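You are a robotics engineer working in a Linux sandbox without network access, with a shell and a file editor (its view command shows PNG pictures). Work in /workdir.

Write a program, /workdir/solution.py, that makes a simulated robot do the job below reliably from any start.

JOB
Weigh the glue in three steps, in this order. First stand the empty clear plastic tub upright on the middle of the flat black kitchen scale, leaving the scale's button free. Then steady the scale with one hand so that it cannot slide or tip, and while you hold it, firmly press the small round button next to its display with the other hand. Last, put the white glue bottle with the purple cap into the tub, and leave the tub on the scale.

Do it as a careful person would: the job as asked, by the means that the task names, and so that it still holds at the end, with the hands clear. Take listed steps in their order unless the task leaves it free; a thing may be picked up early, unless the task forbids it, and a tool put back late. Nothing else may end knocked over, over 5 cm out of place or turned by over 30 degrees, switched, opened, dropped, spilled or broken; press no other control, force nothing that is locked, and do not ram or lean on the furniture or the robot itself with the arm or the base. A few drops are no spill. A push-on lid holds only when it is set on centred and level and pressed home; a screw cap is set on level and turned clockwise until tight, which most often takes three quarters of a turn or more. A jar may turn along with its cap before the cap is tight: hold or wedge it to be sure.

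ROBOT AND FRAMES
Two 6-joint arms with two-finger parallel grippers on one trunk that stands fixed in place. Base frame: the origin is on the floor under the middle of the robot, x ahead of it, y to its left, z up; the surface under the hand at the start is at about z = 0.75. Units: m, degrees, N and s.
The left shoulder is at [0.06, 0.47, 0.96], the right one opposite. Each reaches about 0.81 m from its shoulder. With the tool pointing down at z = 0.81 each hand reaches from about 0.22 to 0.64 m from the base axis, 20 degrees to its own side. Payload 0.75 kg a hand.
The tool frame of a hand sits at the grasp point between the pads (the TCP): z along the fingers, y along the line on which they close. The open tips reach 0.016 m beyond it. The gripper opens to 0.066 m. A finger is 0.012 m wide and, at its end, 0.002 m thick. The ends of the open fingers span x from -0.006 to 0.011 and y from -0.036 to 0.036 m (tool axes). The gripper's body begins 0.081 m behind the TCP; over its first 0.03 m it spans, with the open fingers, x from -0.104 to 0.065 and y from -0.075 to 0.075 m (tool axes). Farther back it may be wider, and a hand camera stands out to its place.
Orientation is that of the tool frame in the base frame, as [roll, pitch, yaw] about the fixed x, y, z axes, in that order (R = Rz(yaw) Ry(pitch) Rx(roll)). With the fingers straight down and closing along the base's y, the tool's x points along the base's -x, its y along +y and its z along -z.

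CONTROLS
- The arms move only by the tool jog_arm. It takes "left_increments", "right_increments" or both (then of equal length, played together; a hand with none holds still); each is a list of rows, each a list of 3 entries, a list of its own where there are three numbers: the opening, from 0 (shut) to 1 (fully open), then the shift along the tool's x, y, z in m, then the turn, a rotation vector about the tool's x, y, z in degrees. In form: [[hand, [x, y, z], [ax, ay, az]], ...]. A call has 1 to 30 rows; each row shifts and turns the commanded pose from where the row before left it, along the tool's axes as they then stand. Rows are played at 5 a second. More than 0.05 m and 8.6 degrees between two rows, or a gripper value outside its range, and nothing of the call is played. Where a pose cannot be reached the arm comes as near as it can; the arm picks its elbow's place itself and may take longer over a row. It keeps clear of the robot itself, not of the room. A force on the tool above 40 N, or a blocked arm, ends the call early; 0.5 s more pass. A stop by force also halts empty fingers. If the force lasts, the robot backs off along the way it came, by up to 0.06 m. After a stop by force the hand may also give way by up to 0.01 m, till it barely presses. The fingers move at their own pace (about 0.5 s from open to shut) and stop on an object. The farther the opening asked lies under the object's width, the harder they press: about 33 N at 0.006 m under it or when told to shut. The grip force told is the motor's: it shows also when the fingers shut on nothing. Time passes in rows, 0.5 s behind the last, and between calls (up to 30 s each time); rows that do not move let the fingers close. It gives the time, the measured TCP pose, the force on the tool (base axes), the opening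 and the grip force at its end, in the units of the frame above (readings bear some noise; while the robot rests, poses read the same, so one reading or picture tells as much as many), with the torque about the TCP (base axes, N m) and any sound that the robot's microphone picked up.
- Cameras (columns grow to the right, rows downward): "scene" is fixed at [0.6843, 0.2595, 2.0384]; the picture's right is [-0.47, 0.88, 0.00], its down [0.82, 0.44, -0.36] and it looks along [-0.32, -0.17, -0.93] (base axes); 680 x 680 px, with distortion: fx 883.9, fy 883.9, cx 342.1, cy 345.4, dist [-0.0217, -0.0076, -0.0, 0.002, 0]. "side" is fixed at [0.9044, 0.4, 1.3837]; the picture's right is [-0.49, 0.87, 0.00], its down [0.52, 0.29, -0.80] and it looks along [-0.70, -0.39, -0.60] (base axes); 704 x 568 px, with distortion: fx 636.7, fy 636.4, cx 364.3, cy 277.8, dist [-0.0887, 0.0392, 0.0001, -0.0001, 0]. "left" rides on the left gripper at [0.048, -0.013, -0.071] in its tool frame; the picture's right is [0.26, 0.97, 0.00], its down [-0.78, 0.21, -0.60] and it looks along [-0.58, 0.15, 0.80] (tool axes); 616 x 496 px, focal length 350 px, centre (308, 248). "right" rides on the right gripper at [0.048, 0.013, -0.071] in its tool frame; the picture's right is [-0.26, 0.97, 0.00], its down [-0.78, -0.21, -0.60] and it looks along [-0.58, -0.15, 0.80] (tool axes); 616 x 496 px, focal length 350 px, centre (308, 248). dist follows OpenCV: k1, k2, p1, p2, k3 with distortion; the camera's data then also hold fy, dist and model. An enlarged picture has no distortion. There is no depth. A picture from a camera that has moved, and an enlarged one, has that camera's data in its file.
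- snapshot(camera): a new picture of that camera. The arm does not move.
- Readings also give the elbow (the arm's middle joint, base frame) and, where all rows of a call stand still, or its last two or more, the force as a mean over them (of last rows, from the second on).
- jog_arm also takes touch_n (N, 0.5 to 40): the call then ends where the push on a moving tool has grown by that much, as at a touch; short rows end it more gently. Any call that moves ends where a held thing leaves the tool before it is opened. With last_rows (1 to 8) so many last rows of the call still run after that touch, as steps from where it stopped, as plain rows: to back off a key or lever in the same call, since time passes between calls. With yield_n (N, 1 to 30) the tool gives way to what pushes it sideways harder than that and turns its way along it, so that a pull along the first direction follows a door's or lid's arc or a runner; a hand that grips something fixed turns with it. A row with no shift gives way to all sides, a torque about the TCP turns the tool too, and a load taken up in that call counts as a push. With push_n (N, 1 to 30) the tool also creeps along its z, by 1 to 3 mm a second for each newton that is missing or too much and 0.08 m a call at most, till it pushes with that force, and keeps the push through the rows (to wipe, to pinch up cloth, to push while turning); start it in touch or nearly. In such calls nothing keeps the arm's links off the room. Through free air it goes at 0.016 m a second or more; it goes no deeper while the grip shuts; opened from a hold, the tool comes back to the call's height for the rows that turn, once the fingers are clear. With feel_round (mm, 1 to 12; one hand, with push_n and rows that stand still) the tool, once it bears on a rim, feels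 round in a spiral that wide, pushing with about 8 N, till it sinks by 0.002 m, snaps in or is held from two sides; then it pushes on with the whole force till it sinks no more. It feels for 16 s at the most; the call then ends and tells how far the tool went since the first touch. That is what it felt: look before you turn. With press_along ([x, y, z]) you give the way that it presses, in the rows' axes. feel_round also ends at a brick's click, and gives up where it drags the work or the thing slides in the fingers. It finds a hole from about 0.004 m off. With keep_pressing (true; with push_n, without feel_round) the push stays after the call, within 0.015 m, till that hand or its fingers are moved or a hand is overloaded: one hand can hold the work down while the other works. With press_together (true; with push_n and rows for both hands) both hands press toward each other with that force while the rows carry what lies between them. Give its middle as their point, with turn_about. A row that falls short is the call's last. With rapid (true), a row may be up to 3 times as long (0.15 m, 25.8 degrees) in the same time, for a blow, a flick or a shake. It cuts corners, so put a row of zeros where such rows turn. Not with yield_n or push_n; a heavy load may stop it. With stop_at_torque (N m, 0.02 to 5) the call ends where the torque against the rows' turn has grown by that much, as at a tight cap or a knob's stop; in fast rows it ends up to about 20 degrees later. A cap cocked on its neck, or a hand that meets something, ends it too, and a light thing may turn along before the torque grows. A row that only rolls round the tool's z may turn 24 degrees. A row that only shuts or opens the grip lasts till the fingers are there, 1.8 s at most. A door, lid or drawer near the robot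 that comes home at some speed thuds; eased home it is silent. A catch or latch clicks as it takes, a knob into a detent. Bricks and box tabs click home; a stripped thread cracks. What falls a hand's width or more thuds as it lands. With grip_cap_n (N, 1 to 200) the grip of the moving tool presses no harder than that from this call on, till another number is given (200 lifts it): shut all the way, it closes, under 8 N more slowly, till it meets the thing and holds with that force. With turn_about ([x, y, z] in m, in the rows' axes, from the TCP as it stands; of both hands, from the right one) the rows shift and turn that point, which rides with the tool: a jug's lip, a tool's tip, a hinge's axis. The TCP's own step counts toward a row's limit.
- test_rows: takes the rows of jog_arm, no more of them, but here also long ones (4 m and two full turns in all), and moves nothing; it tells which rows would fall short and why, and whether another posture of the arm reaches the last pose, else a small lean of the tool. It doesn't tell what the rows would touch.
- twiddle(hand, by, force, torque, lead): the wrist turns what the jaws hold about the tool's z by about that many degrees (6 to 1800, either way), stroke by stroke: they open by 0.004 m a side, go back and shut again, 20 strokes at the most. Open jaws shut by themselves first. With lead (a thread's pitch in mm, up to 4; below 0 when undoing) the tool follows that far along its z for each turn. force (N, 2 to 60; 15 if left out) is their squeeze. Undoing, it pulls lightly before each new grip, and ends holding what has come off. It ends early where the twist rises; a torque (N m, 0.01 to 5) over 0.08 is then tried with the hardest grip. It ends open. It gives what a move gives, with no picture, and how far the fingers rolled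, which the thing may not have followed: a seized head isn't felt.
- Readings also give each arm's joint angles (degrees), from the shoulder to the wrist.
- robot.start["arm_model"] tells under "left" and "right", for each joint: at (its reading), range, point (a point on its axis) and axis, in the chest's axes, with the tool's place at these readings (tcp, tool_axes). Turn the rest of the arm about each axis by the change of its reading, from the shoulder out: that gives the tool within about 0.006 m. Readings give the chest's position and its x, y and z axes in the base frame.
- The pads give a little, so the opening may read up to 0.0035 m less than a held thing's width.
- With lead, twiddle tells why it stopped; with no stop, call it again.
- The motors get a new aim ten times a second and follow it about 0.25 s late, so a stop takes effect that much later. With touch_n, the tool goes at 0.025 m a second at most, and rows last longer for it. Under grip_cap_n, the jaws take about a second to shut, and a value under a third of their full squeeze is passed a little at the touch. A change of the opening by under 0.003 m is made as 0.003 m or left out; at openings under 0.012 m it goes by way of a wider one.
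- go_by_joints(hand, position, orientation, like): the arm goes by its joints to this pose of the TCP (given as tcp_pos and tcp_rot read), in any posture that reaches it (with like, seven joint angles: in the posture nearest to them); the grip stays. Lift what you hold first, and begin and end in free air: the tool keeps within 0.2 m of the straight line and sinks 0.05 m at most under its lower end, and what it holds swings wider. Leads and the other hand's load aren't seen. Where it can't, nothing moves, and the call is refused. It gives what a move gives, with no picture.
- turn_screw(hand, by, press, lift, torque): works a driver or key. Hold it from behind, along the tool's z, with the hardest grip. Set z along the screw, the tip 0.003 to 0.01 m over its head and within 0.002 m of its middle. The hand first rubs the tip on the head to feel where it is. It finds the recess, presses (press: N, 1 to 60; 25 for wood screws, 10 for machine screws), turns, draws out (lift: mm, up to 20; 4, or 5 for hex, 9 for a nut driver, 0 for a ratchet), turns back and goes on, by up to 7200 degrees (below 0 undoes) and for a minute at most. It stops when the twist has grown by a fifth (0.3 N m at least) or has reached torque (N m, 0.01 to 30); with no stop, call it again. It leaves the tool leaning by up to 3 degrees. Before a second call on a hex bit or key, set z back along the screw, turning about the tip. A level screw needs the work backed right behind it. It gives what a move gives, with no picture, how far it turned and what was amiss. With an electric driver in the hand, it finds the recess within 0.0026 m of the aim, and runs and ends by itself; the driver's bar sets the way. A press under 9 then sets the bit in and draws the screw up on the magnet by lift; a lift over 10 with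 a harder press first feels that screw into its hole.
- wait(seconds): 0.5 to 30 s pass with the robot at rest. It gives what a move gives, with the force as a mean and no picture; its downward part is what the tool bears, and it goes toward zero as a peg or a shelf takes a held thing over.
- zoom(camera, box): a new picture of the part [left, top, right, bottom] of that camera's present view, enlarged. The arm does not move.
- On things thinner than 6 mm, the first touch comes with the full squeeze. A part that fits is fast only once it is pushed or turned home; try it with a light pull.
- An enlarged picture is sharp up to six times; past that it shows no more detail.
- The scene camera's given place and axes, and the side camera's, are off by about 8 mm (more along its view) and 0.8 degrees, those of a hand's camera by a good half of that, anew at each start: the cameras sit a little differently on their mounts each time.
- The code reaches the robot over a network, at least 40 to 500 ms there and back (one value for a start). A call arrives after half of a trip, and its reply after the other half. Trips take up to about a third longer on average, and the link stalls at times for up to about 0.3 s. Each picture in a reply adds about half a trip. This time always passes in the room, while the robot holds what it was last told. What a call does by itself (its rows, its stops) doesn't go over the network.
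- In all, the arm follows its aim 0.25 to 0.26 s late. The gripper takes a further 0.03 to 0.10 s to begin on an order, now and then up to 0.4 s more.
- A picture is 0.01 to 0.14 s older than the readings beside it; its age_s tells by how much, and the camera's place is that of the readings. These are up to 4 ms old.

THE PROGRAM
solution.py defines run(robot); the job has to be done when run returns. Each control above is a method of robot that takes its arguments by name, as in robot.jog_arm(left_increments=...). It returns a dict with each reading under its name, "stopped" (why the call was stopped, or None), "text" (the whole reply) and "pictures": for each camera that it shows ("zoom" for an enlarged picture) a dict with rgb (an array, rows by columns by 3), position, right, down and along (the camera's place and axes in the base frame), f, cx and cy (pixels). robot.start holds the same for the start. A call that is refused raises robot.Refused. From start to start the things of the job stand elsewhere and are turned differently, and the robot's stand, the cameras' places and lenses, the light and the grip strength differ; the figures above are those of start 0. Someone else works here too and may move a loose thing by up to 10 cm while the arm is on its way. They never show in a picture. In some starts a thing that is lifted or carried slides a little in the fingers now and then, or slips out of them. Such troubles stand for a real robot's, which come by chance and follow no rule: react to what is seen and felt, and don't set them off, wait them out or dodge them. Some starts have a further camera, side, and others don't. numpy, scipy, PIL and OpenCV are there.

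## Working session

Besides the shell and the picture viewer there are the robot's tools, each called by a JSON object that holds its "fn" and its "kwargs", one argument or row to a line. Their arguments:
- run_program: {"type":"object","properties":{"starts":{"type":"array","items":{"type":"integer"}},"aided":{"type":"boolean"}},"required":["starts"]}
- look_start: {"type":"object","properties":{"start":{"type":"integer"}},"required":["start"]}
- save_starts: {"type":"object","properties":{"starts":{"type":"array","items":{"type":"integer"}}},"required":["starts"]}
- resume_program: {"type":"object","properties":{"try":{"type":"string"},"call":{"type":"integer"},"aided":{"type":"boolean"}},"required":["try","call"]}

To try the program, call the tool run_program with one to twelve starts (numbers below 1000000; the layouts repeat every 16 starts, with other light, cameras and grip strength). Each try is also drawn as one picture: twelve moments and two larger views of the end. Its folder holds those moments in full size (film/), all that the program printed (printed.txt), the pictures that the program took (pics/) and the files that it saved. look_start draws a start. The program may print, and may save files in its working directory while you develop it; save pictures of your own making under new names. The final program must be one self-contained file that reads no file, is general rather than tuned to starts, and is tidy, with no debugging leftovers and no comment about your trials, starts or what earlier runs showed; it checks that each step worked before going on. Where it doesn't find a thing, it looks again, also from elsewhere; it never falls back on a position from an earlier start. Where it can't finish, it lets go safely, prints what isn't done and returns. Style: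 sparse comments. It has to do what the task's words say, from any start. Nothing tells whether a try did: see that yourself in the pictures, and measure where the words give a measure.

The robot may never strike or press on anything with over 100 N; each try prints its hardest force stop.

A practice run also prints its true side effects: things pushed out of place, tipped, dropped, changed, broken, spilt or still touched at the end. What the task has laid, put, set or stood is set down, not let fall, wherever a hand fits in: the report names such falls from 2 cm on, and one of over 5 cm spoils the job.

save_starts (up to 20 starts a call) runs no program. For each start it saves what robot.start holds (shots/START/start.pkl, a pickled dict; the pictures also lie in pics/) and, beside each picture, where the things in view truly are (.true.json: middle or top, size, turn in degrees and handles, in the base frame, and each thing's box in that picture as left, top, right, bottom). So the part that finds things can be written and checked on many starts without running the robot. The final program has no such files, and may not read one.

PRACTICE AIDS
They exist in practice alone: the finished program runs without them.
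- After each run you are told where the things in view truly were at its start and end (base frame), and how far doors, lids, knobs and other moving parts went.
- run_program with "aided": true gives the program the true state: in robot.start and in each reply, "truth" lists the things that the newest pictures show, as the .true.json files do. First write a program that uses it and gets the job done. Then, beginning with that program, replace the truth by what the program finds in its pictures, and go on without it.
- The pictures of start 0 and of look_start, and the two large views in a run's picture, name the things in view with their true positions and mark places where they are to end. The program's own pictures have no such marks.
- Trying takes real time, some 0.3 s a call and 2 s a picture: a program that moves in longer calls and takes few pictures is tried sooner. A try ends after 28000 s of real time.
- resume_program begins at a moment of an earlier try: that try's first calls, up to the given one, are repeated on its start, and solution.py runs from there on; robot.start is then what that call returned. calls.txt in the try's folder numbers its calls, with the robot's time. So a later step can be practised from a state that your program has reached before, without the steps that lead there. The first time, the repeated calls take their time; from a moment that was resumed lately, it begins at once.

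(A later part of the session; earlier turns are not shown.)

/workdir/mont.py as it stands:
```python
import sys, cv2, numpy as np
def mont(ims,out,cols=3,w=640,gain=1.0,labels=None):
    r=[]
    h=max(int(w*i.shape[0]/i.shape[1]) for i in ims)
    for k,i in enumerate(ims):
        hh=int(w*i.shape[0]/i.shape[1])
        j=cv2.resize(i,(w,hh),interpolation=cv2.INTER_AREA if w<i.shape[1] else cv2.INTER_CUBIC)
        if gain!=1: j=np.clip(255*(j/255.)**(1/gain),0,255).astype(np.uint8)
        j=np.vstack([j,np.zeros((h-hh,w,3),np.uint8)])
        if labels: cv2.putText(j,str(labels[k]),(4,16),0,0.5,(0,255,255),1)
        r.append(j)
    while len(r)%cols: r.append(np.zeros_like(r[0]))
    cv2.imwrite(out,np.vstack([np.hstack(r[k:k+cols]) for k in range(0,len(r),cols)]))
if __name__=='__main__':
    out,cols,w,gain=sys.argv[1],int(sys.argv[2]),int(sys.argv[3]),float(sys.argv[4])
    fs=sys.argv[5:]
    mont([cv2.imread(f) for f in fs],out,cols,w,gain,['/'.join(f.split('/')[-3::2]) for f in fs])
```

{"fn": "run_program", "kwargs": {
  "starts": [133,134,138,139,140,141,142,143,144,145,146,147],
  "aided": false
}}

```text
start 133: the program ran to its end; ended at 174 s after 116 calls; force stops 0; side effects: none; picture: runs/031_start133/film.png
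truly, at the start (base frame, m): scrap tub middle [0.313, 0.2, 0.785], turned 164.0 degrees; kitchen scale pan top [0.418, 0.0, 0.768], turned -90.0 degrees; kitchen scale middle [0.4, 0.0, 0.759], turned -90.0 degrees; kitchen scale tare button middle [0.314, -0.055, 0.769], slid to -0.0 (shut 0.0, open 0.002); glue bottle middle [0.331, -0.2, 0.837], turned -85.0 degrees; foam flower middle [0.759, -0.146, 0.791], turned 90.0 degrees; foam flower middle [0.756, -0.067, 0.791], turned 90.0 degrees; foam tulip middle [0.771, -0.095, 0.807], turned 90.0 degrees; foam flower middle [0.761, -0.224, 0.791], turned 90.0 degrees; foam offcut middle [0.628, 0.133, 0.789], turned 2.0 degrees; foam offcut middle [0.672, 0.128, 0.823], turned 94.0 degrees
truly, at the end (base frame, m): scrap tub middle [0.419, 0.001, 0.803], turned 90.0 degrees; kitchen scale pan top [0.418, 0.0, 0.768], turned -90.0 degrees; kitchen scale middle [0.4, 0.0, 0.759], turned -90.0 degrees; kitchen scale tare button middle [0.314, -0.055, 0.769], slid to -0.0 (shut 0.0, open 0.002); glue bottle middle [0.421, 0.002, 0.859], turned -165.0 degrees; pencil middle [0.45, -0.84, 0.754], turned 96.0 degrees; wooden box lid middle [0.65, -0.526, 0.819], turned to -0.0 degrees (shut 0.0, open 100.0)
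truly, parts that move: kitchen scale tare button slides from 0 (shut) to 2 (open) mm: -0 at the start, -0 to 2 on the way, -0 at the end; wooden box lid turns from 0 (shut) to 100 (open) degrees: -0 at the start, -0 to -0 on the way, -0 at the end
Done.

start 134: the program ran to its end; ended at 201 s after 131 calls; force stops 0; side effects: none; picture: runs/031_start134/film.png
truly, at the start (base frame, m): scrap tub middle [0.378, 0.343, 0.785], turned 110.0 degrees; kitchen scale pan top [0.412, 0.017, 0.768], turned -89.0 degrees; kitchen scale middle [0.394, 0.016, 0.759], turned -89.0 degrees; kitchen scale tare button middle [0.309, -0.041, 0.769], slid to -0.0 (shut 0.0, open 0.002); glue bottle middle [0.468, -0.146, 0.837], turned 28.0 degrees; foam offcut middle [0.629, 0.301, 0.819], turned 96.0 degrees; foam offcut middle [0.654, 0.279, 0.81], turned 144.0 degrees; foam offcut middle [0.628, 0.183, 0.789], turned 3.0 degrees; foam offcut middle [0.672, 0.179, 0.823], turned 94.0 degrees; foam offcut middle [0.642, 0.367, 0.786], turned 65.0 degrees; foam offcut middle [0.681, 0.172, 0.806], turned 67.0 degrees; foam bar middle [0.681, 0.378, 0.795], turned 29.0 degrees; foam offcut middle [0.728, 0.307, 0.828], turned 121.0 degrees; foam scrap middle [0.689, 0.357, 0.793], turned 102.0 degrees; foam offcut middle [0.73, 0.288, 0.806], turned 101.0 degrees; foam offcut middle [0.742, 0.298, 0.79], turned 55.0 degrees
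truly, at the end (base frame, m): scrap tub middle [0.418, 0.017, 0.803], turned 92.0 degrees; kitchen scale pan top [0.412, 0.016, 0.768], turned -89.0 degrees; kitchen scale middle [0.394, 0.016, 0.759], turned -89.0 degrees; kitchen scale tare button middle [0.31, -0.041, 0.769], slid to -0.0 (shut 0.0, open 0.002); glue bottle middle [0.418, 0.022, 0.859], turned 16.0 degrees; pencil middle [0.45, -0.79, 0.754], turned 96.0 degrees; pen pot middle [0.32, -0.91, 0.799], turned 90.0 degrees
truly, parts that move: kitchen scale tare button slides from 0 (shut) to 2 (open) mm: -0 at the start, -0 to 2 on the way, -0 at the end; wooden box lid turns from 0 (shut) to 100 (open) degrees: -0 at the start, -0 to -0 on the way, -0 at the end
Looking again, as the tub is not where it was.
Done.

start 138: the program ran to its end; ended at 213 s after 113 calls; force stops 0; side effects: none; picture: runs/031_start138/film.png
truly, at the start (base frame, m): scrap tub middle [0.366, 0.33, 0.785], turned -18.0 degrees; kitchen scale pan top [0.445, -0.035, 0.768], turned -95.0 degrees; kitchen scale middle [0.427, -0.034, 0.759], turned -95.0 degrees; kitchen scale tare button middle [0.336, -0.081, 0.769], slid to -0.0 (shut 0.0, open 0.002); glue bottle middle [0.255, -0.251, 0.837], turned -80.0 degrees; foam offcut middle [0.629, 0.251, 0.819], turned 96.0 degrees; foam offcut middle [0.628, 0.133, 0.789], turned 3.0 degrees; foam offcut middle [0.654, 0.229, 0.81], turned 144.0 degrees; foam offcut middle [0.672, 0.129, 0.823], turned 94.0 degrees; foam offcut middle [0.681, 0.122, 0.806], turned 67.0 degrees; foam offcut middle [0.642, 0.317, 0.786], turned 65.0 degrees
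truly, at the end (base frame, m): scrap tub middle [0.449, -0.038, 0.803], turned 85.0 degrees; kitchen scale pan top [0.445, -0.036, 0.768], turned -95.0 degrees; kitchen scale middle [0.427, -0.034, 0.759], turned -95.0 degrees; kitchen scale tare button middle [0.337, -0.081, 0.769], slid to -0.0 (shut 0.0, open 0.002); glue bottle middle [0.448, -0.037, 0.859], turned 160.0 degrees; pot of red poster paint middle [0.3, 0.71, 0.771], turned 90.0 degrees; pot of green poster paint middle [0.3, 0.8, 0.771], turned 90.0 degrees; unpainted foam flower head middle [0.469, 0.711, 0.759], turned 104.0 degrees; flat paint brush middle [0.375, 0.79, 0.755], turned 92.0 degrees; unpainted foam flower head middle [0.469, 0.81, 0.759], turned 74.0 degrees; tumbler middle [0.31, 0.91, 0.796], turned 90.0 degrees; pencil middle [0.45, -0.84, 0.754], turned 96.0 degrees; foam stem middle [0.546, 0.791, 0.755], turned 90.0 degrees; wooden box lid middle [0.65, -0.526, 0.819], turned to -0.0 degrees (shut 0.0, open 100.0)
truly, parts that move: kitchen scale tare button slides from 0 (shut) to 2 (open) mm: -0 at the start, -0 to 2 on the way, -0 at the end; wooden box lid turns from 0 (shut) to 100 (open) degrees: -0 at the start, -0 to -0 on the way, -0 at the end
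Done.

start 139: the program ran to its end; ended at 205 s after 118 calls; force stops 0; side effects: none; picture: runs/031_start139/film.png
truly, at the start (base frame, m): scrap tub middle [0.362, 0.358, 0.785], turned -122.0 degrees; kitchen scale pan top [0.37, 0.071, 0.768], turned -101.0 degrees; kitchen scale middle [0.352, 0.074, 0.759], turned -101.0 degrees; kitchen scale tare button middle [0.257, 0.036, 0.769], slid to -0.0 (shut 0.0, open 0.002); glue bottle middle [0.387, -0.247, 0.837], turned 165.0 degrees; foam offcut middle [0.629, 0.251, 0.819], turned 96.0 degrees; foam offcut middle [0.642, 0.317, 0.786], turned 65.0 degrees; foam offcut middle [0.654, 0.229, 0.81], turned 144.0 degrees; foam bar middle [0.681, 0.328, 0.795], turned 29.0 degrees; foam sheet offcut middle [0.624, 0.482, 0.766], turned 102.0 degrees; foam scrap middle [0.689, 0.307, 0.793], turned 102.0 degrees; foam offcut middle [0.728, 0.257, 0.828], turned 121.0 degrees; foam offcut middle [0.628, 0.133, 0.789], turned 3.0 degrees; foam offcut middle [0.672, 0.129, 0.823], turned 94.0 degrees; foam offcut middle [0.73, 0.238, 0.806], turned 101.0 degrees; foam offcut middle [0.742, 0.248, 0.79], turned 55.0 degrees
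truly, at the end (base frame, m): scrap tub middle [0.372, 0.067, 0.803], turned 79.0 degrees; kitchen scale pan top [0.37, 0.071, 0.768], turned -101.0 degrees; kitchen scale middle [0.352, 0.074, 0.759], turned -101.0 degrees; kitchen scale tare button middle [0.257, 0.036, 0.769], slid to -0.0 (shut 0.0, open 0.002); glue bottle middle [0.373, 0.07, 0.859], turned -177.0 degrees; pot of red poster paint middle [0.3, 0.71, 0.771], turned 90.0 degrees; pot of green poster paint middle [0.3, 0.8, 0.771], turned 90.0 degrees; unpainted foam flower head middle [0.469, 0.711, 0.759], turned 104.0 degrees; flat paint brush middle [0.375, 0.79, 0.755], turned 92.0 degrees; unpainted foam flower head middle [0.469, 0.81, 0.759], turned 74.0 degrees; tumbler middle [0.31, 0.91, 0.796], turned 90.0 degrees; pencil middle [0.45, -0.84, 0.754], turned 96.0 degrees; wooden box lid middle [0.65, -0.526, 0.819], turned to -0.0 degrees (shut 0.0, open 100.0); foam stem middle [0.546, 0.791, 0.755], turned 90.0 degrees
truly, parts that move: kitchen scale tare button slides from 0 (shut) to 2 (open) mm: -0 at the start, -0 to 2 on the way, -0 at the end; wooden box lid turns from 0 (shut) to 100 (open) degrees: -0 at the start, -0 to -0 on the way, -0 at the end
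Done.

start 140: the program ran to its end; ended at 183 s after 120 calls; force stops 0; side effects: none; picture: runs/031_start140/film.png
truly, at the start (base frame, m): scrap tub middle [0.376, 0.281, 0.785], turned -79.0 degrees; kitchen scale pan top [0.358, 0.013, 0.768], turned -113.0 degrees; kitchen scale middle [0.341, 0.02, 0.759], turned -113.0 degrees; kitchen scale tare button middle [0.24, 0.003, 0.769], slid to -0.0 (shut 0.0, open 0.002); glue bottle middle [0.467, -0.214, 0.837], turned -143.0 degrees; foam flower middle [0.759, -0.145, 0.791], turned 90.0 degrees; foam flower middle [0.756, -0.067, 0.791], turned 90.0 degrees; foam tulip middle [0.771, -0.095, 0.807], turned 90.0 degrees; foam offcut middle [0.628, 0.133, 0.789], turned 3.0 degrees; foam offcut middle [0.672, 0.129, 0.823], turned 94.0 degrees; foam offcut middle [0.629, 0.251, 0.819], turned 96.0 degrees; foam flower middle [0.761, -0.223, 0.791], turned 90.0 degrees; foam offcut middle [0.681, 0.122, 0.806], turned 67.0 degrees
truly, at the end (base frame, m): scrap tub middle [0.361, 0.009, 0.803], turned -112.0 degrees; kitchen scale pan top [0.358, 0.013, 0.768], turned -113.0 degrees; kitchen scale middle [0.341, 0.02, 0.759], turned -113.0 degrees; kitchen scale tare button middle [0.24, 0.003, 0.769], slid to -0.0 (shut 0.0, open 0.002); glue bottle middle [0.362, 0.01, 0.859], turned 147.0 degrees; pot of red poster paint middle [0.3, 0.71, 0.771], turned 90.0 degrees; pot of green poster paint middle [0.3, 0.8, 0.771], turned 90.0 degrees; unpainted foam flower head middle [0.469, 0.711, 0.759], turned 104.0 degrees; flat paint brush middle [0.375, 0.79, 0.755], turned 92.0 degrees; pencil middle [0.45, -0.84, 0.754], turned 96.0 degrees; wooden box lid middle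 [0.65, -0.526, 0.819], turned to -0.0 degrees (shut 0.0, open 100.0)
truly, parts that move: kitchen scale tare button slides from 0 (shut) to 2 (open) mm: -0 at the start, -0 to 2 on the way, -0 at the end; wooden box lid turns from 0 (shut) to 100 (open) degrees: -0 at the start, -0 to -0 on the way, -0 at the end
Done.

start 141: the program ran to its end; ended at 175 s after 117 calls; force stops 0; side effects: none; picture: runs/031_start141/film.png
truly, at the start (base frame, m): scrap tub middle [0.35, 0.314, 0.785], turned -64.0 degrees; kitchen scale pan top [0.342, 0.036, 0.768], turned -97.0 degrees; kitchen scale middle [0.324, 0.038, 0.759], turned -97.0 degrees; kitchen scale tare button middle [0.232, -0.007, 0.769], slid to -0.0 (shut 0.0, open 0.002); glue bottle middle [0.407, -0.141, 0.837], turned -157.0 degrees; foam offcut middle [0.629, 0.301, 0.819], turned 96.0 degrees; foam offcut middle [0.628, 0.183, 0.789], turned 2.0 degrees; foam offcut middle [0.654, 0.278, 0.81], turned 144.0 degrees; foam flower middle [0.756, -0.017, 0.791], turned 90.0 degrees; foam flower middle [0.759, -0.096, 0.791], turned 90.0 degrees; foam offcut middle [0.672, 0.178, 0.823], turned 94.0 degrees; foam tulip middle [0.771, -0.045, 0.807], turned 90.0 degrees; foam offcut middle [0.642, 0.367, 0.786], turned 65.0 degrees; foam offcut middle [0.681, 0.172, 0.806], turned 67.0 degrees; foam flower middle [0.761, -0.174, 0.791], turned 90.0 degrees; foam flower middle [0.785, 0.034, 0.791], turned 90.0 degrees
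truly, at the end (base frame, m): scrap tub middle [0.342, 0.036, 0.803], turned -96.0 degrees; kitchen scale pan top [0.342, 0.036, 0.768], turned -97.0 degrees; kitchen scale middle [0.324, 0.038, 0.759], turned -97.0 degrees; kitchen scale tare button middle [0.233, -0.007, 0.769], slid to -0.0 (shut 0.0, open 0.002); glue bottle middle [0.344, 0.046, 0.859], turned -153.0 degrees; pencil middle [0.45, -0.79, 0.754], turned 96.0 degrees; pen pot middle [0.32, -0.91, 0.799], turned 90.0 degrees; wooden box lid middle [0.65, -0.476, 0.819], turned to -0.0 degrees (shut 0.0, open 100.0)
truly, parts that move: kitchen scale tare button slides from 0 (shut) to 2 (open) mm: -0 at the start, -0 to 2 on the way, -0 at the end; wooden box lid turns from 0 (shut) to 100 (open) degrees: -0 at the start, -0 to -0 on the way, -0 at the end
Done.

start 142: the program ran to its end; ended at 302 s after 166 calls; force stops 0; side effects: none; picture: runs/031_start142/film.png
truly, at the start (base frame, m): scrap tub middle [0.374, 0.397, 0.785], turned 100.0 degrees; kitchen scale pan top [0.379, 0.064, 0.768], turned -96.0 degrees; kitchen scale middle [0.361, 0.066, 0.759], turned -96.0 degrees; kitchen scale tare button middle [0.27, 0.021, 0.769], slid to -0.0 (shut 0.0, open 0.002); glue bottle middle [0.404, -0.09, 0.837], turned 19.0 degrees; foam offcut middle [0.628, 0.183, 0.789], turned 2.0 degrees
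truly, at the end (base frame, m): scrap tub middle [0.38, 0.059, 0.803], turned -97.0 degrees; kitchen scale pan top [0.379, 0.064, 0.768], turned -96.0 degrees; kitchen scale middle [0.361, 0.066, 0.759], turned -96.0 degrees; kitchen scale tare button middle [0.27, 0.02, 0.769], slid to -0.0 (shut 0.0, open 0.002); glue bottle middle [0.382, 0.062, 0.859], turned 40.0 degrees; pencil middle [0.45, -0.79, 0.754], turned 96.0 degrees; pen pot middle [0.32, -0.91, 0.799], turned 90.0 degrees
truly, parts that move: kitchen scale tare button slides from 0 (shut) to 2 (open) mm: -0 at the start, -0 to 2 on the way, -0 at the end; wooden box lid turns from 0 (shut) to 100 (open) degrees: -0 at the start, -0 to -0 on the way, -0 at the end
Looking again, as the glue bottle slid in the fingers.
Done.

start 143: the program ran to its end; ended at 210 s after 137 calls; force stops 0; side effects: none; picture: runs/031_start143/film.png
truly, at the start (base frame, m): scrap tub middle [0.38, 0.292, 0.785], turned -176.0 degrees; kitchen scale pan top [0.449, 0.035, 0.77], turned -109.0 degrees; kitchen scale middle [0.432, 0.041, 0.761], turned -109.0 degrees; kitchen scale tare button middle [0.333, 0.017, 0.771], slid to -0.0 (shut 0.0, open 0.002); glue bottle middle [0.288, -0.348, 0.837], turned 41.0 degrees; foam offcut middle [0.629, 0.201, 0.819], turned 96.0 degrees; foam offcut middle [0.628, 0.083, 0.789], turned 2.0 degrees; foam offcut middle [0.654, 0.178, 0.81], turned 144.0 degrees; foam offcut middle [0.642, 0.267, 0.786], turned 65.0 degrees; foam flower middle [0.756, -0.117, 0.791], turned 90.0 degrees; foam offcut middle [0.672, 0.078, 0.823], turned 94.0 degrees; foam flower middle [0.759, -0.196, 0.791], turned 90.0 degrees; foam tulip middle [0.771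, -0.145, 0.807], turned 90.0 degrees; foam offcut middle [0.681, 0.072, 0.806], turned 67.0 degrees; foam bar middle [0.681, 0.278, 0.795], turned 29.0 degrees; foam scrap middle [0.69, 0.257, 0.793], turned 102.0 degrees
truly, at the end (base frame, m): scrap tub middle [0.453, 0.034, 0.805], turned 71.0 degrees; kitchen scale pan top [0.449, 0.035, 0.77], turned -109.0 degrees; kitchen scale middle [0.432, 0.04, 0.761], turned -109.0 degrees; kitchen scale tare button middle [0.333, 0.016, 0.771], slid to -0.0 (shut 0.0, open 0.002); glue bottle middle [0.447, 0.033, 0.861], turned 5.0 degrees; pot of red poster paint middle [0.3, 0.66, 0.771], turned 90.0 degrees; pot of green poster paint middle [0.3, 0.75, 0.771], turned 90.0 degrees; flat paint brush middle [0.375, 0.74, 0.755], turned 92.0 degrees; unpainted foam flower head middle [0.47, 0.661, 0.759], turned 104.0 degrees; tumbler middle [0.31, 0.86, 0.796], turned 90.0 degrees; wooden box lid middle [0.65, -0.576, 0.819], turned to -0.0 degrees (shut 0.0, open 100.0)
truly, parts that move: kitchen scale tare button slides from 0 (shut) to 2 (open) mm: -0 at the start, -0 to 2 on the way, -0 at the end; wooden box lid turns from 0 (shut) to 100 (open) degrees: -0 at the start, -0 to -0 on the way, -0 at the end
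Looking again, as the tub is not where it was.
Done.

start 144: the program ran to its end; ended at 196 s after 116 calls; force stops 0; side effects: none; picture: runs/031_start144/film.png
truly, at the start (base frame, m): scrap tub middle [0.39, 0.328, 0.785], turned -180.0 degrees; kitchen scale pan top [0.389, -0.009, 0.768], turned -46.0 degrees; kitchen scale middle [0.376, -0.022, 0.759], turned -46.0 degrees; kitchen scale tare button middle [0.352, -0.121, 0.769], slid to -0.0 (shut 0.0, open 0.002); glue bottle middle [0.367, -0.275, 0.837], turned 103.0 degrees; foam offcut middle [0.629, 0.251, 0.819], turned 96.0 degrees; foam offcut middle [0.628, 0.133, 0.789], turned 3.0 degrees; foam offcut middle [0.654, 0.229, 0.81], turned 144.0 degrees; foam offcut middle [0.672, 0.129, 0.823], turned 94.0 degrees; foam offcut middle [0.642, 0.317, 0.786], turned 65.0 degrees; foam offcut middle [0.681, 0.122, 0.806], turned 67.0 degrees; foam flower middle [0.759, -0.145, 0.791], turned 90.0 degrees; foam bar middle [0.681, 0.328, 0.795], turned 29.0 degrees; foam flower middle [0.756, -0.067, 0.791], turned 90.0 degrees; foam offcut middle [0.728, 0.257, 0.828], turned 121.0 degrees; foam scrap middle [0.689, 0.307, 0.793], turned 102.0 degrees
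truly, at the end (base frame, m): scrap tub middle [0.391, -0.009, 0.803], turned -47.0 degrees; kitchen scale pan top [0.389, -0.01, 0.768], turned -46.0 degrees; kitchen scale middle [0.376, -0.022, 0.759], turned -46.0 degrees; kitchen scale tare button middle [0.352, -0.121, 0.769], slid to -0.0 (shut 0.0, open 0.002); glue bottle middle [0.395, -0.008, 0.859], turned 29.0 degrees; unpainted foam flower head middle [0.469, 0.711, 0.759], turned 104.0 degrees; pencil middle [0.45, -0.84, 0.754], turned 96.0 degrees; foam stem middle [0.546, 0.791, 0.755], turned 90.0 degrees; wooden box lid middle [0.65, -0.526, 0.819], turned to -0.0 degrees (shut 0.0, open 100.0)
truly, parts that move: kitchen scale tare button slides from 0 (shut) to 2 (open) mm: -0 at the start, -0 to 2 on the way, -0 at the end; wooden box lid turns from 0 (shut) to 100 (open) degrees: -0 at the start, -0 to -0 on the way, -0 at the end
Done.

start 145: the program ran to its end; ended at 234 s after 119 calls; force stops 0; side effects: none; picture: runs/031_start145/film.png
truly, at the start (base frame, m): scrap tub middle [0.397, 0.257, 0.785], turned -43.0 degrees; kitchen scale pan top [0.45, -0.021, 0.768], turned -64.0 degrees; kitchen scale middle [0.434, -0.029, 0.759], turned -64.0 degrees; kitchen scale tare button middle [0.381, -0.116, 0.769], slid to -0.0 (shut 0.0, open 0.002); glue bottle middle [0.404, -0.382, 0.837], turned -91.0 degrees; foam offcut middle [0.679, 0.201, 0.819], turned 96.0 degrees; foam offcut middle [0.678, 0.083, 0.789], turned 2.0 degrees; foam offcut middle [0.704, 0.178, 0.81], turned 144.0 degrees
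truly, at the end (base frame, m): scrap tub middle [0.455, -0.022, 0.803], turned -63.0 degrees; kitchen scale pan top [0.45, -0.021, 0.768], turned -63.0 degrees; kitchen scale middle [0.434, -0.029, 0.759], turned -63.0 degrees; kitchen scale tare button middle [0.382, -0.117, 0.769], slid to -0.0 (shut 0.0, open 0.002); glue bottle middle [0.455, -0.019, 0.859], turned -169.0 degrees
truly, parts that move: kitchen scale tare button slides from 0 (shut) to 2 (open) mm: -0 at the start, -0 to 2 on the way, -0 at the end; wooden box lid turns from 0 (shut) to 100 (open) degrees: -0 at the start, -0 to -0 on the way, -0 at the end
Done.

start 146: the program ran to its end; ended at 206 s after 132 calls; force stops 0; side effects: none; picture: runs/031_start146/film.png
truly, at the start (base frame, m): scrap tub middle [0.347, 0.333, 0.785], turned 33.0 degrees; kitchen scale pan top [0.371, 0.01, 0.768], turned -72.0 degrees; kitchen scale middle [0.354, 0.004, 0.759], turned -72.0 degrees; kitchen scale tare button middle [0.29, -0.075, 0.769], slid to -0.0 (shut 0.0, open 0.002); glue bottle middle [0.498, -0.24, 0.837], turned -115.0 degrees; foam offcut middle [0.629, 0.251, 0.819], turned 96.0 degrees; foam offcut middle [0.654, 0.229, 0.81], turned 144.0 degrees; foam offcut middle [0.628, 0.133, 0.789], turned 3.0 degrees; foam offcut middle [0.672, 0.129, 0.823], turned 94.0 degrees; foam offcut middle [0.642, 0.317, 0.786], turned 65.0 degrees; foam offcut middle [0.681, 0.122, 0.806], turned 67.0 degrees; foam bar middle [0.681, 0.328, 0.795], turned 29.0 degrees; foam scrap middle [0.689, 0.307, 0.793], turned 102.0 degrees; foam offcut middle [0.728, 0.257, 0.828], turned 121.0 degrees; foam offcut middle [0.73, 0.238, 0.806], turned 101.0 degrees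; foam offcut middle [0.742, 0.248, 0.79], turned 55.0 degrees
truly, at the end (base frame, m): scrap tub middle [0.371, 0.009, 0.803], turned 108.0 degrees; kitchen scale pan top [0.371, 0.01, 0.768], turned -72.0 degrees; kitchen scale middle [0.354, 0.004, 0.759], turned -72.0 degrees; kitchen scale tare button middle [0.29, -0.075, 0.769], slid to -0.0 (shut 0.0, open 0.002); glue bottle middle [0.372, 0.015, 0.859], turned -163.0 degrees; pencil middle [0.45, -0.84, 0.754], turned 96.0 degrees; wooden box lid middle [0.65, -0.526, 0.819], turned to -0.0 degrees (shut 0.0, open 100.0)
truly, parts that move: kitchen scale tare button slides from 0 (shut) to 2 (open) mm: -0 at the start, -0 to 2 on the way, -0 at the end; wooden box lid turns from 0 (shut) to 100 (open) degrees: -0 at the start, -0 to -0 on the way, -0 at the end
Looking again, as the tub is not where it was.
Done.

start 147: the program ran to its end; ended at 166 s after 116 calls; force stops 0; side effects: none; picture: runs/031_start147/film.png
truly, at the start (base frame, m): scrap tub middle [0.432, 0.276, 0.785], turned 50.0 degrees; kitchen scale pan top [0.416, -0.01, 0.768], turned -114.0 degrees; kitchen scale middle [0.4, -0.003, 0.759], turned -114.0 degrees; kitchen scale tare button middle [0.299, -0.019, 0.769], slid to -0.0 (shut 0.0, open 0.002); glue bottle middle [0.443, -0.348, 0.837], turned -144.0 degrees; foam offcut middle [0.679, 0.251, 0.819], turned 96.0 degrees; foam offcut middle [0.678, 0.133, 0.789], turned 3.0 degrees; foam offcut middle [0.704, 0.229, 0.81], turned 144.0 degrees
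truly, at the end (base frame, m): scrap tub middle [0.418, -0.014, 0.803], turned 66.0 degrees; kitchen scale pan top [0.417, -0.01, 0.768], turned -114.0 degrees; kitchen scale middle [0.4, -0.003, 0.759], turned -114.0 degrees; kitchen scale tare button middle [0.299, -0.019, 0.769], slid to -0.0 (shut 0.0, open 0.002); glue bottle middle [0.414, -0.015, 0.859], turned 158.0 degrees; pencil middle [0.5, -0.84, 0.754], turned 96.0 degrees
truly, parts that move: kitchen scale tare button slides from 0 (shut) to 2 (open) mm: -0 at the start, -0 to 2 on the way, -0 at the end; wooden box lid turns from 0 (shut) to 100 (open) degrees: -0 at the start, -0 to -0 on the way, -0 at the end
Done.
```

```bash
cd /workdir; python - <<'E'
import glob,cv2,numpy as np,json
from mont import mont
ims=[];lab=[]
for n in [133,134,*range(138,148)]:
    fs=sorted(glob.glob(f'/workdir/runs/031_start{n}/pics/*_zoom.png'))
    ims.append(cv2.imread(fs[-1])); lab.append(n)
mont(ims,'/workdir/m1.png',4,300,1.5,lab)
ims=[];lab=[]
for n,sl in ((134,slice(2,4)),(143,slice(2,4)),(146,slice(2,4)),(142,slice(4,8))):
    fs=sorted(glob.glob(f'/workdir/runs/031_start{n}/pics/*_scene.png'))[sl]
    ims+=[cv2.imread(f) for f in fs]; lab+=[f'{n} '+f.split('/')[-1] for f in fs]
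mont(ims,'/workdir/m2.png',6,230,1.4,lab)
E
cmp solution.py final_v6.py && echo same; grep -nE "^\s*#|  # " solution.py | grep -v -- '----'; grep -nE "open\(|pickle|truth|DEV" solution.py
```

```text
same
140:# An edge is a row: point (3), tangent (3), colour weights (3). The weights give the contrast of
141:# the tangent's left side against its right, seen in the picture; all zero means any contrast.
```

View /workdir/m1.png

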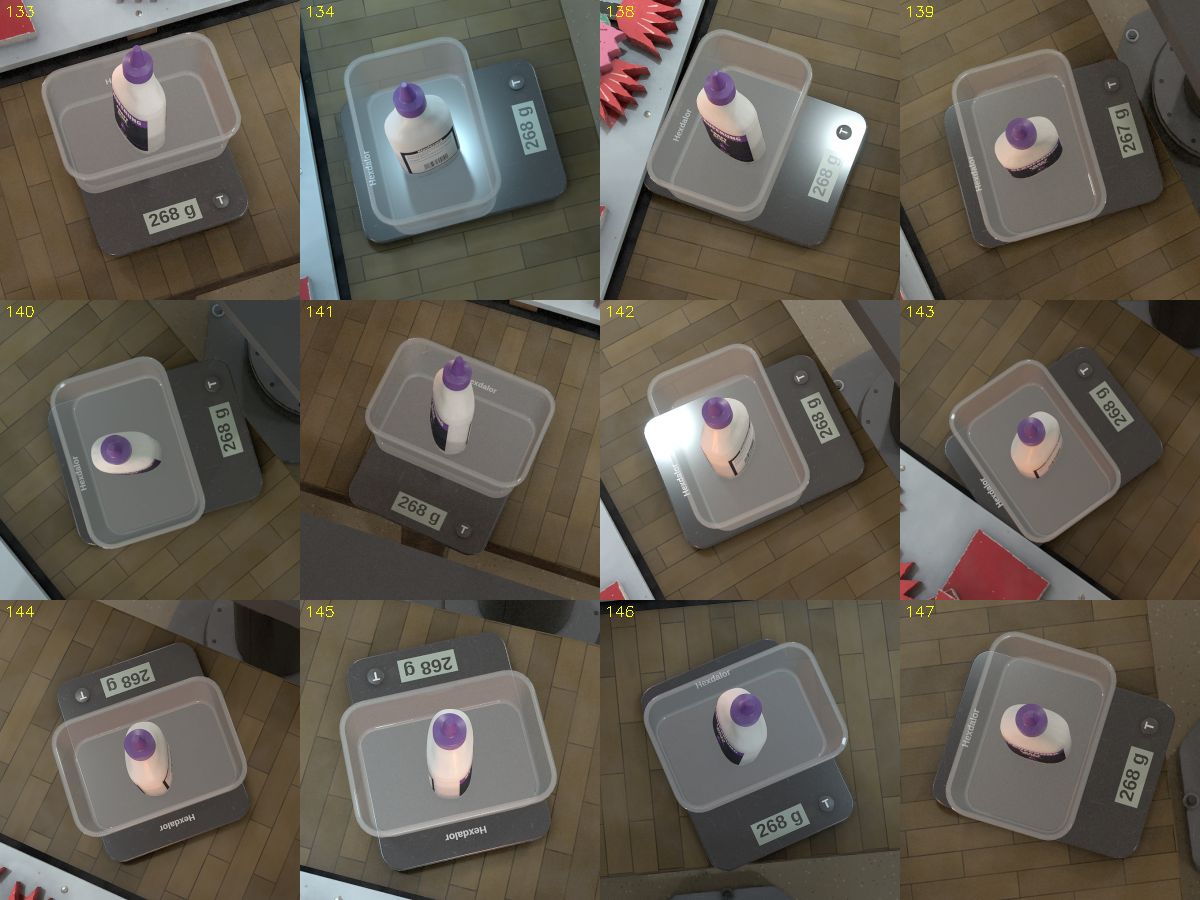

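View /workdir/m2.png

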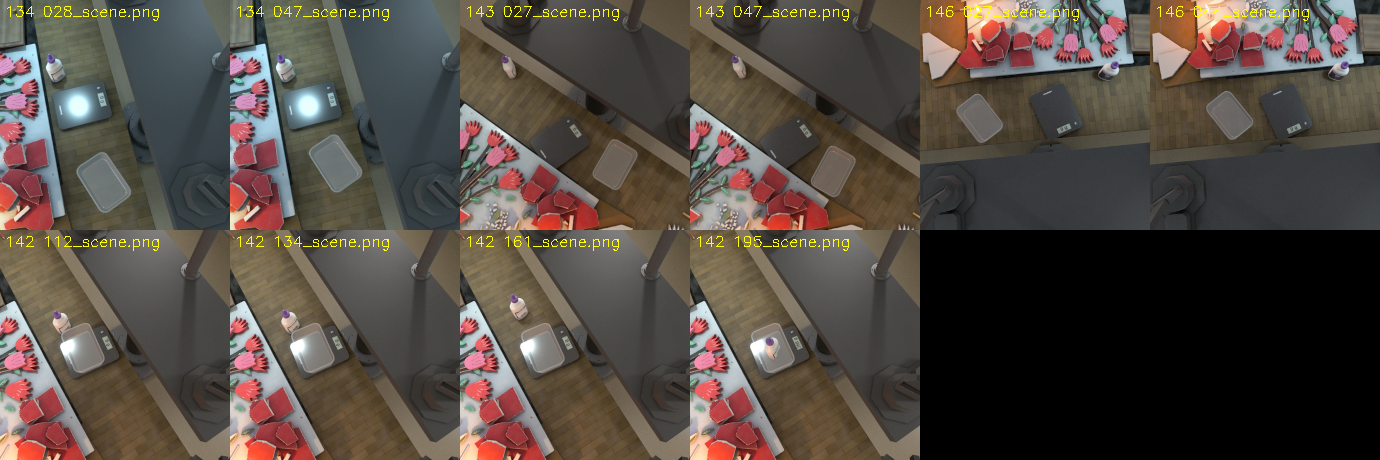

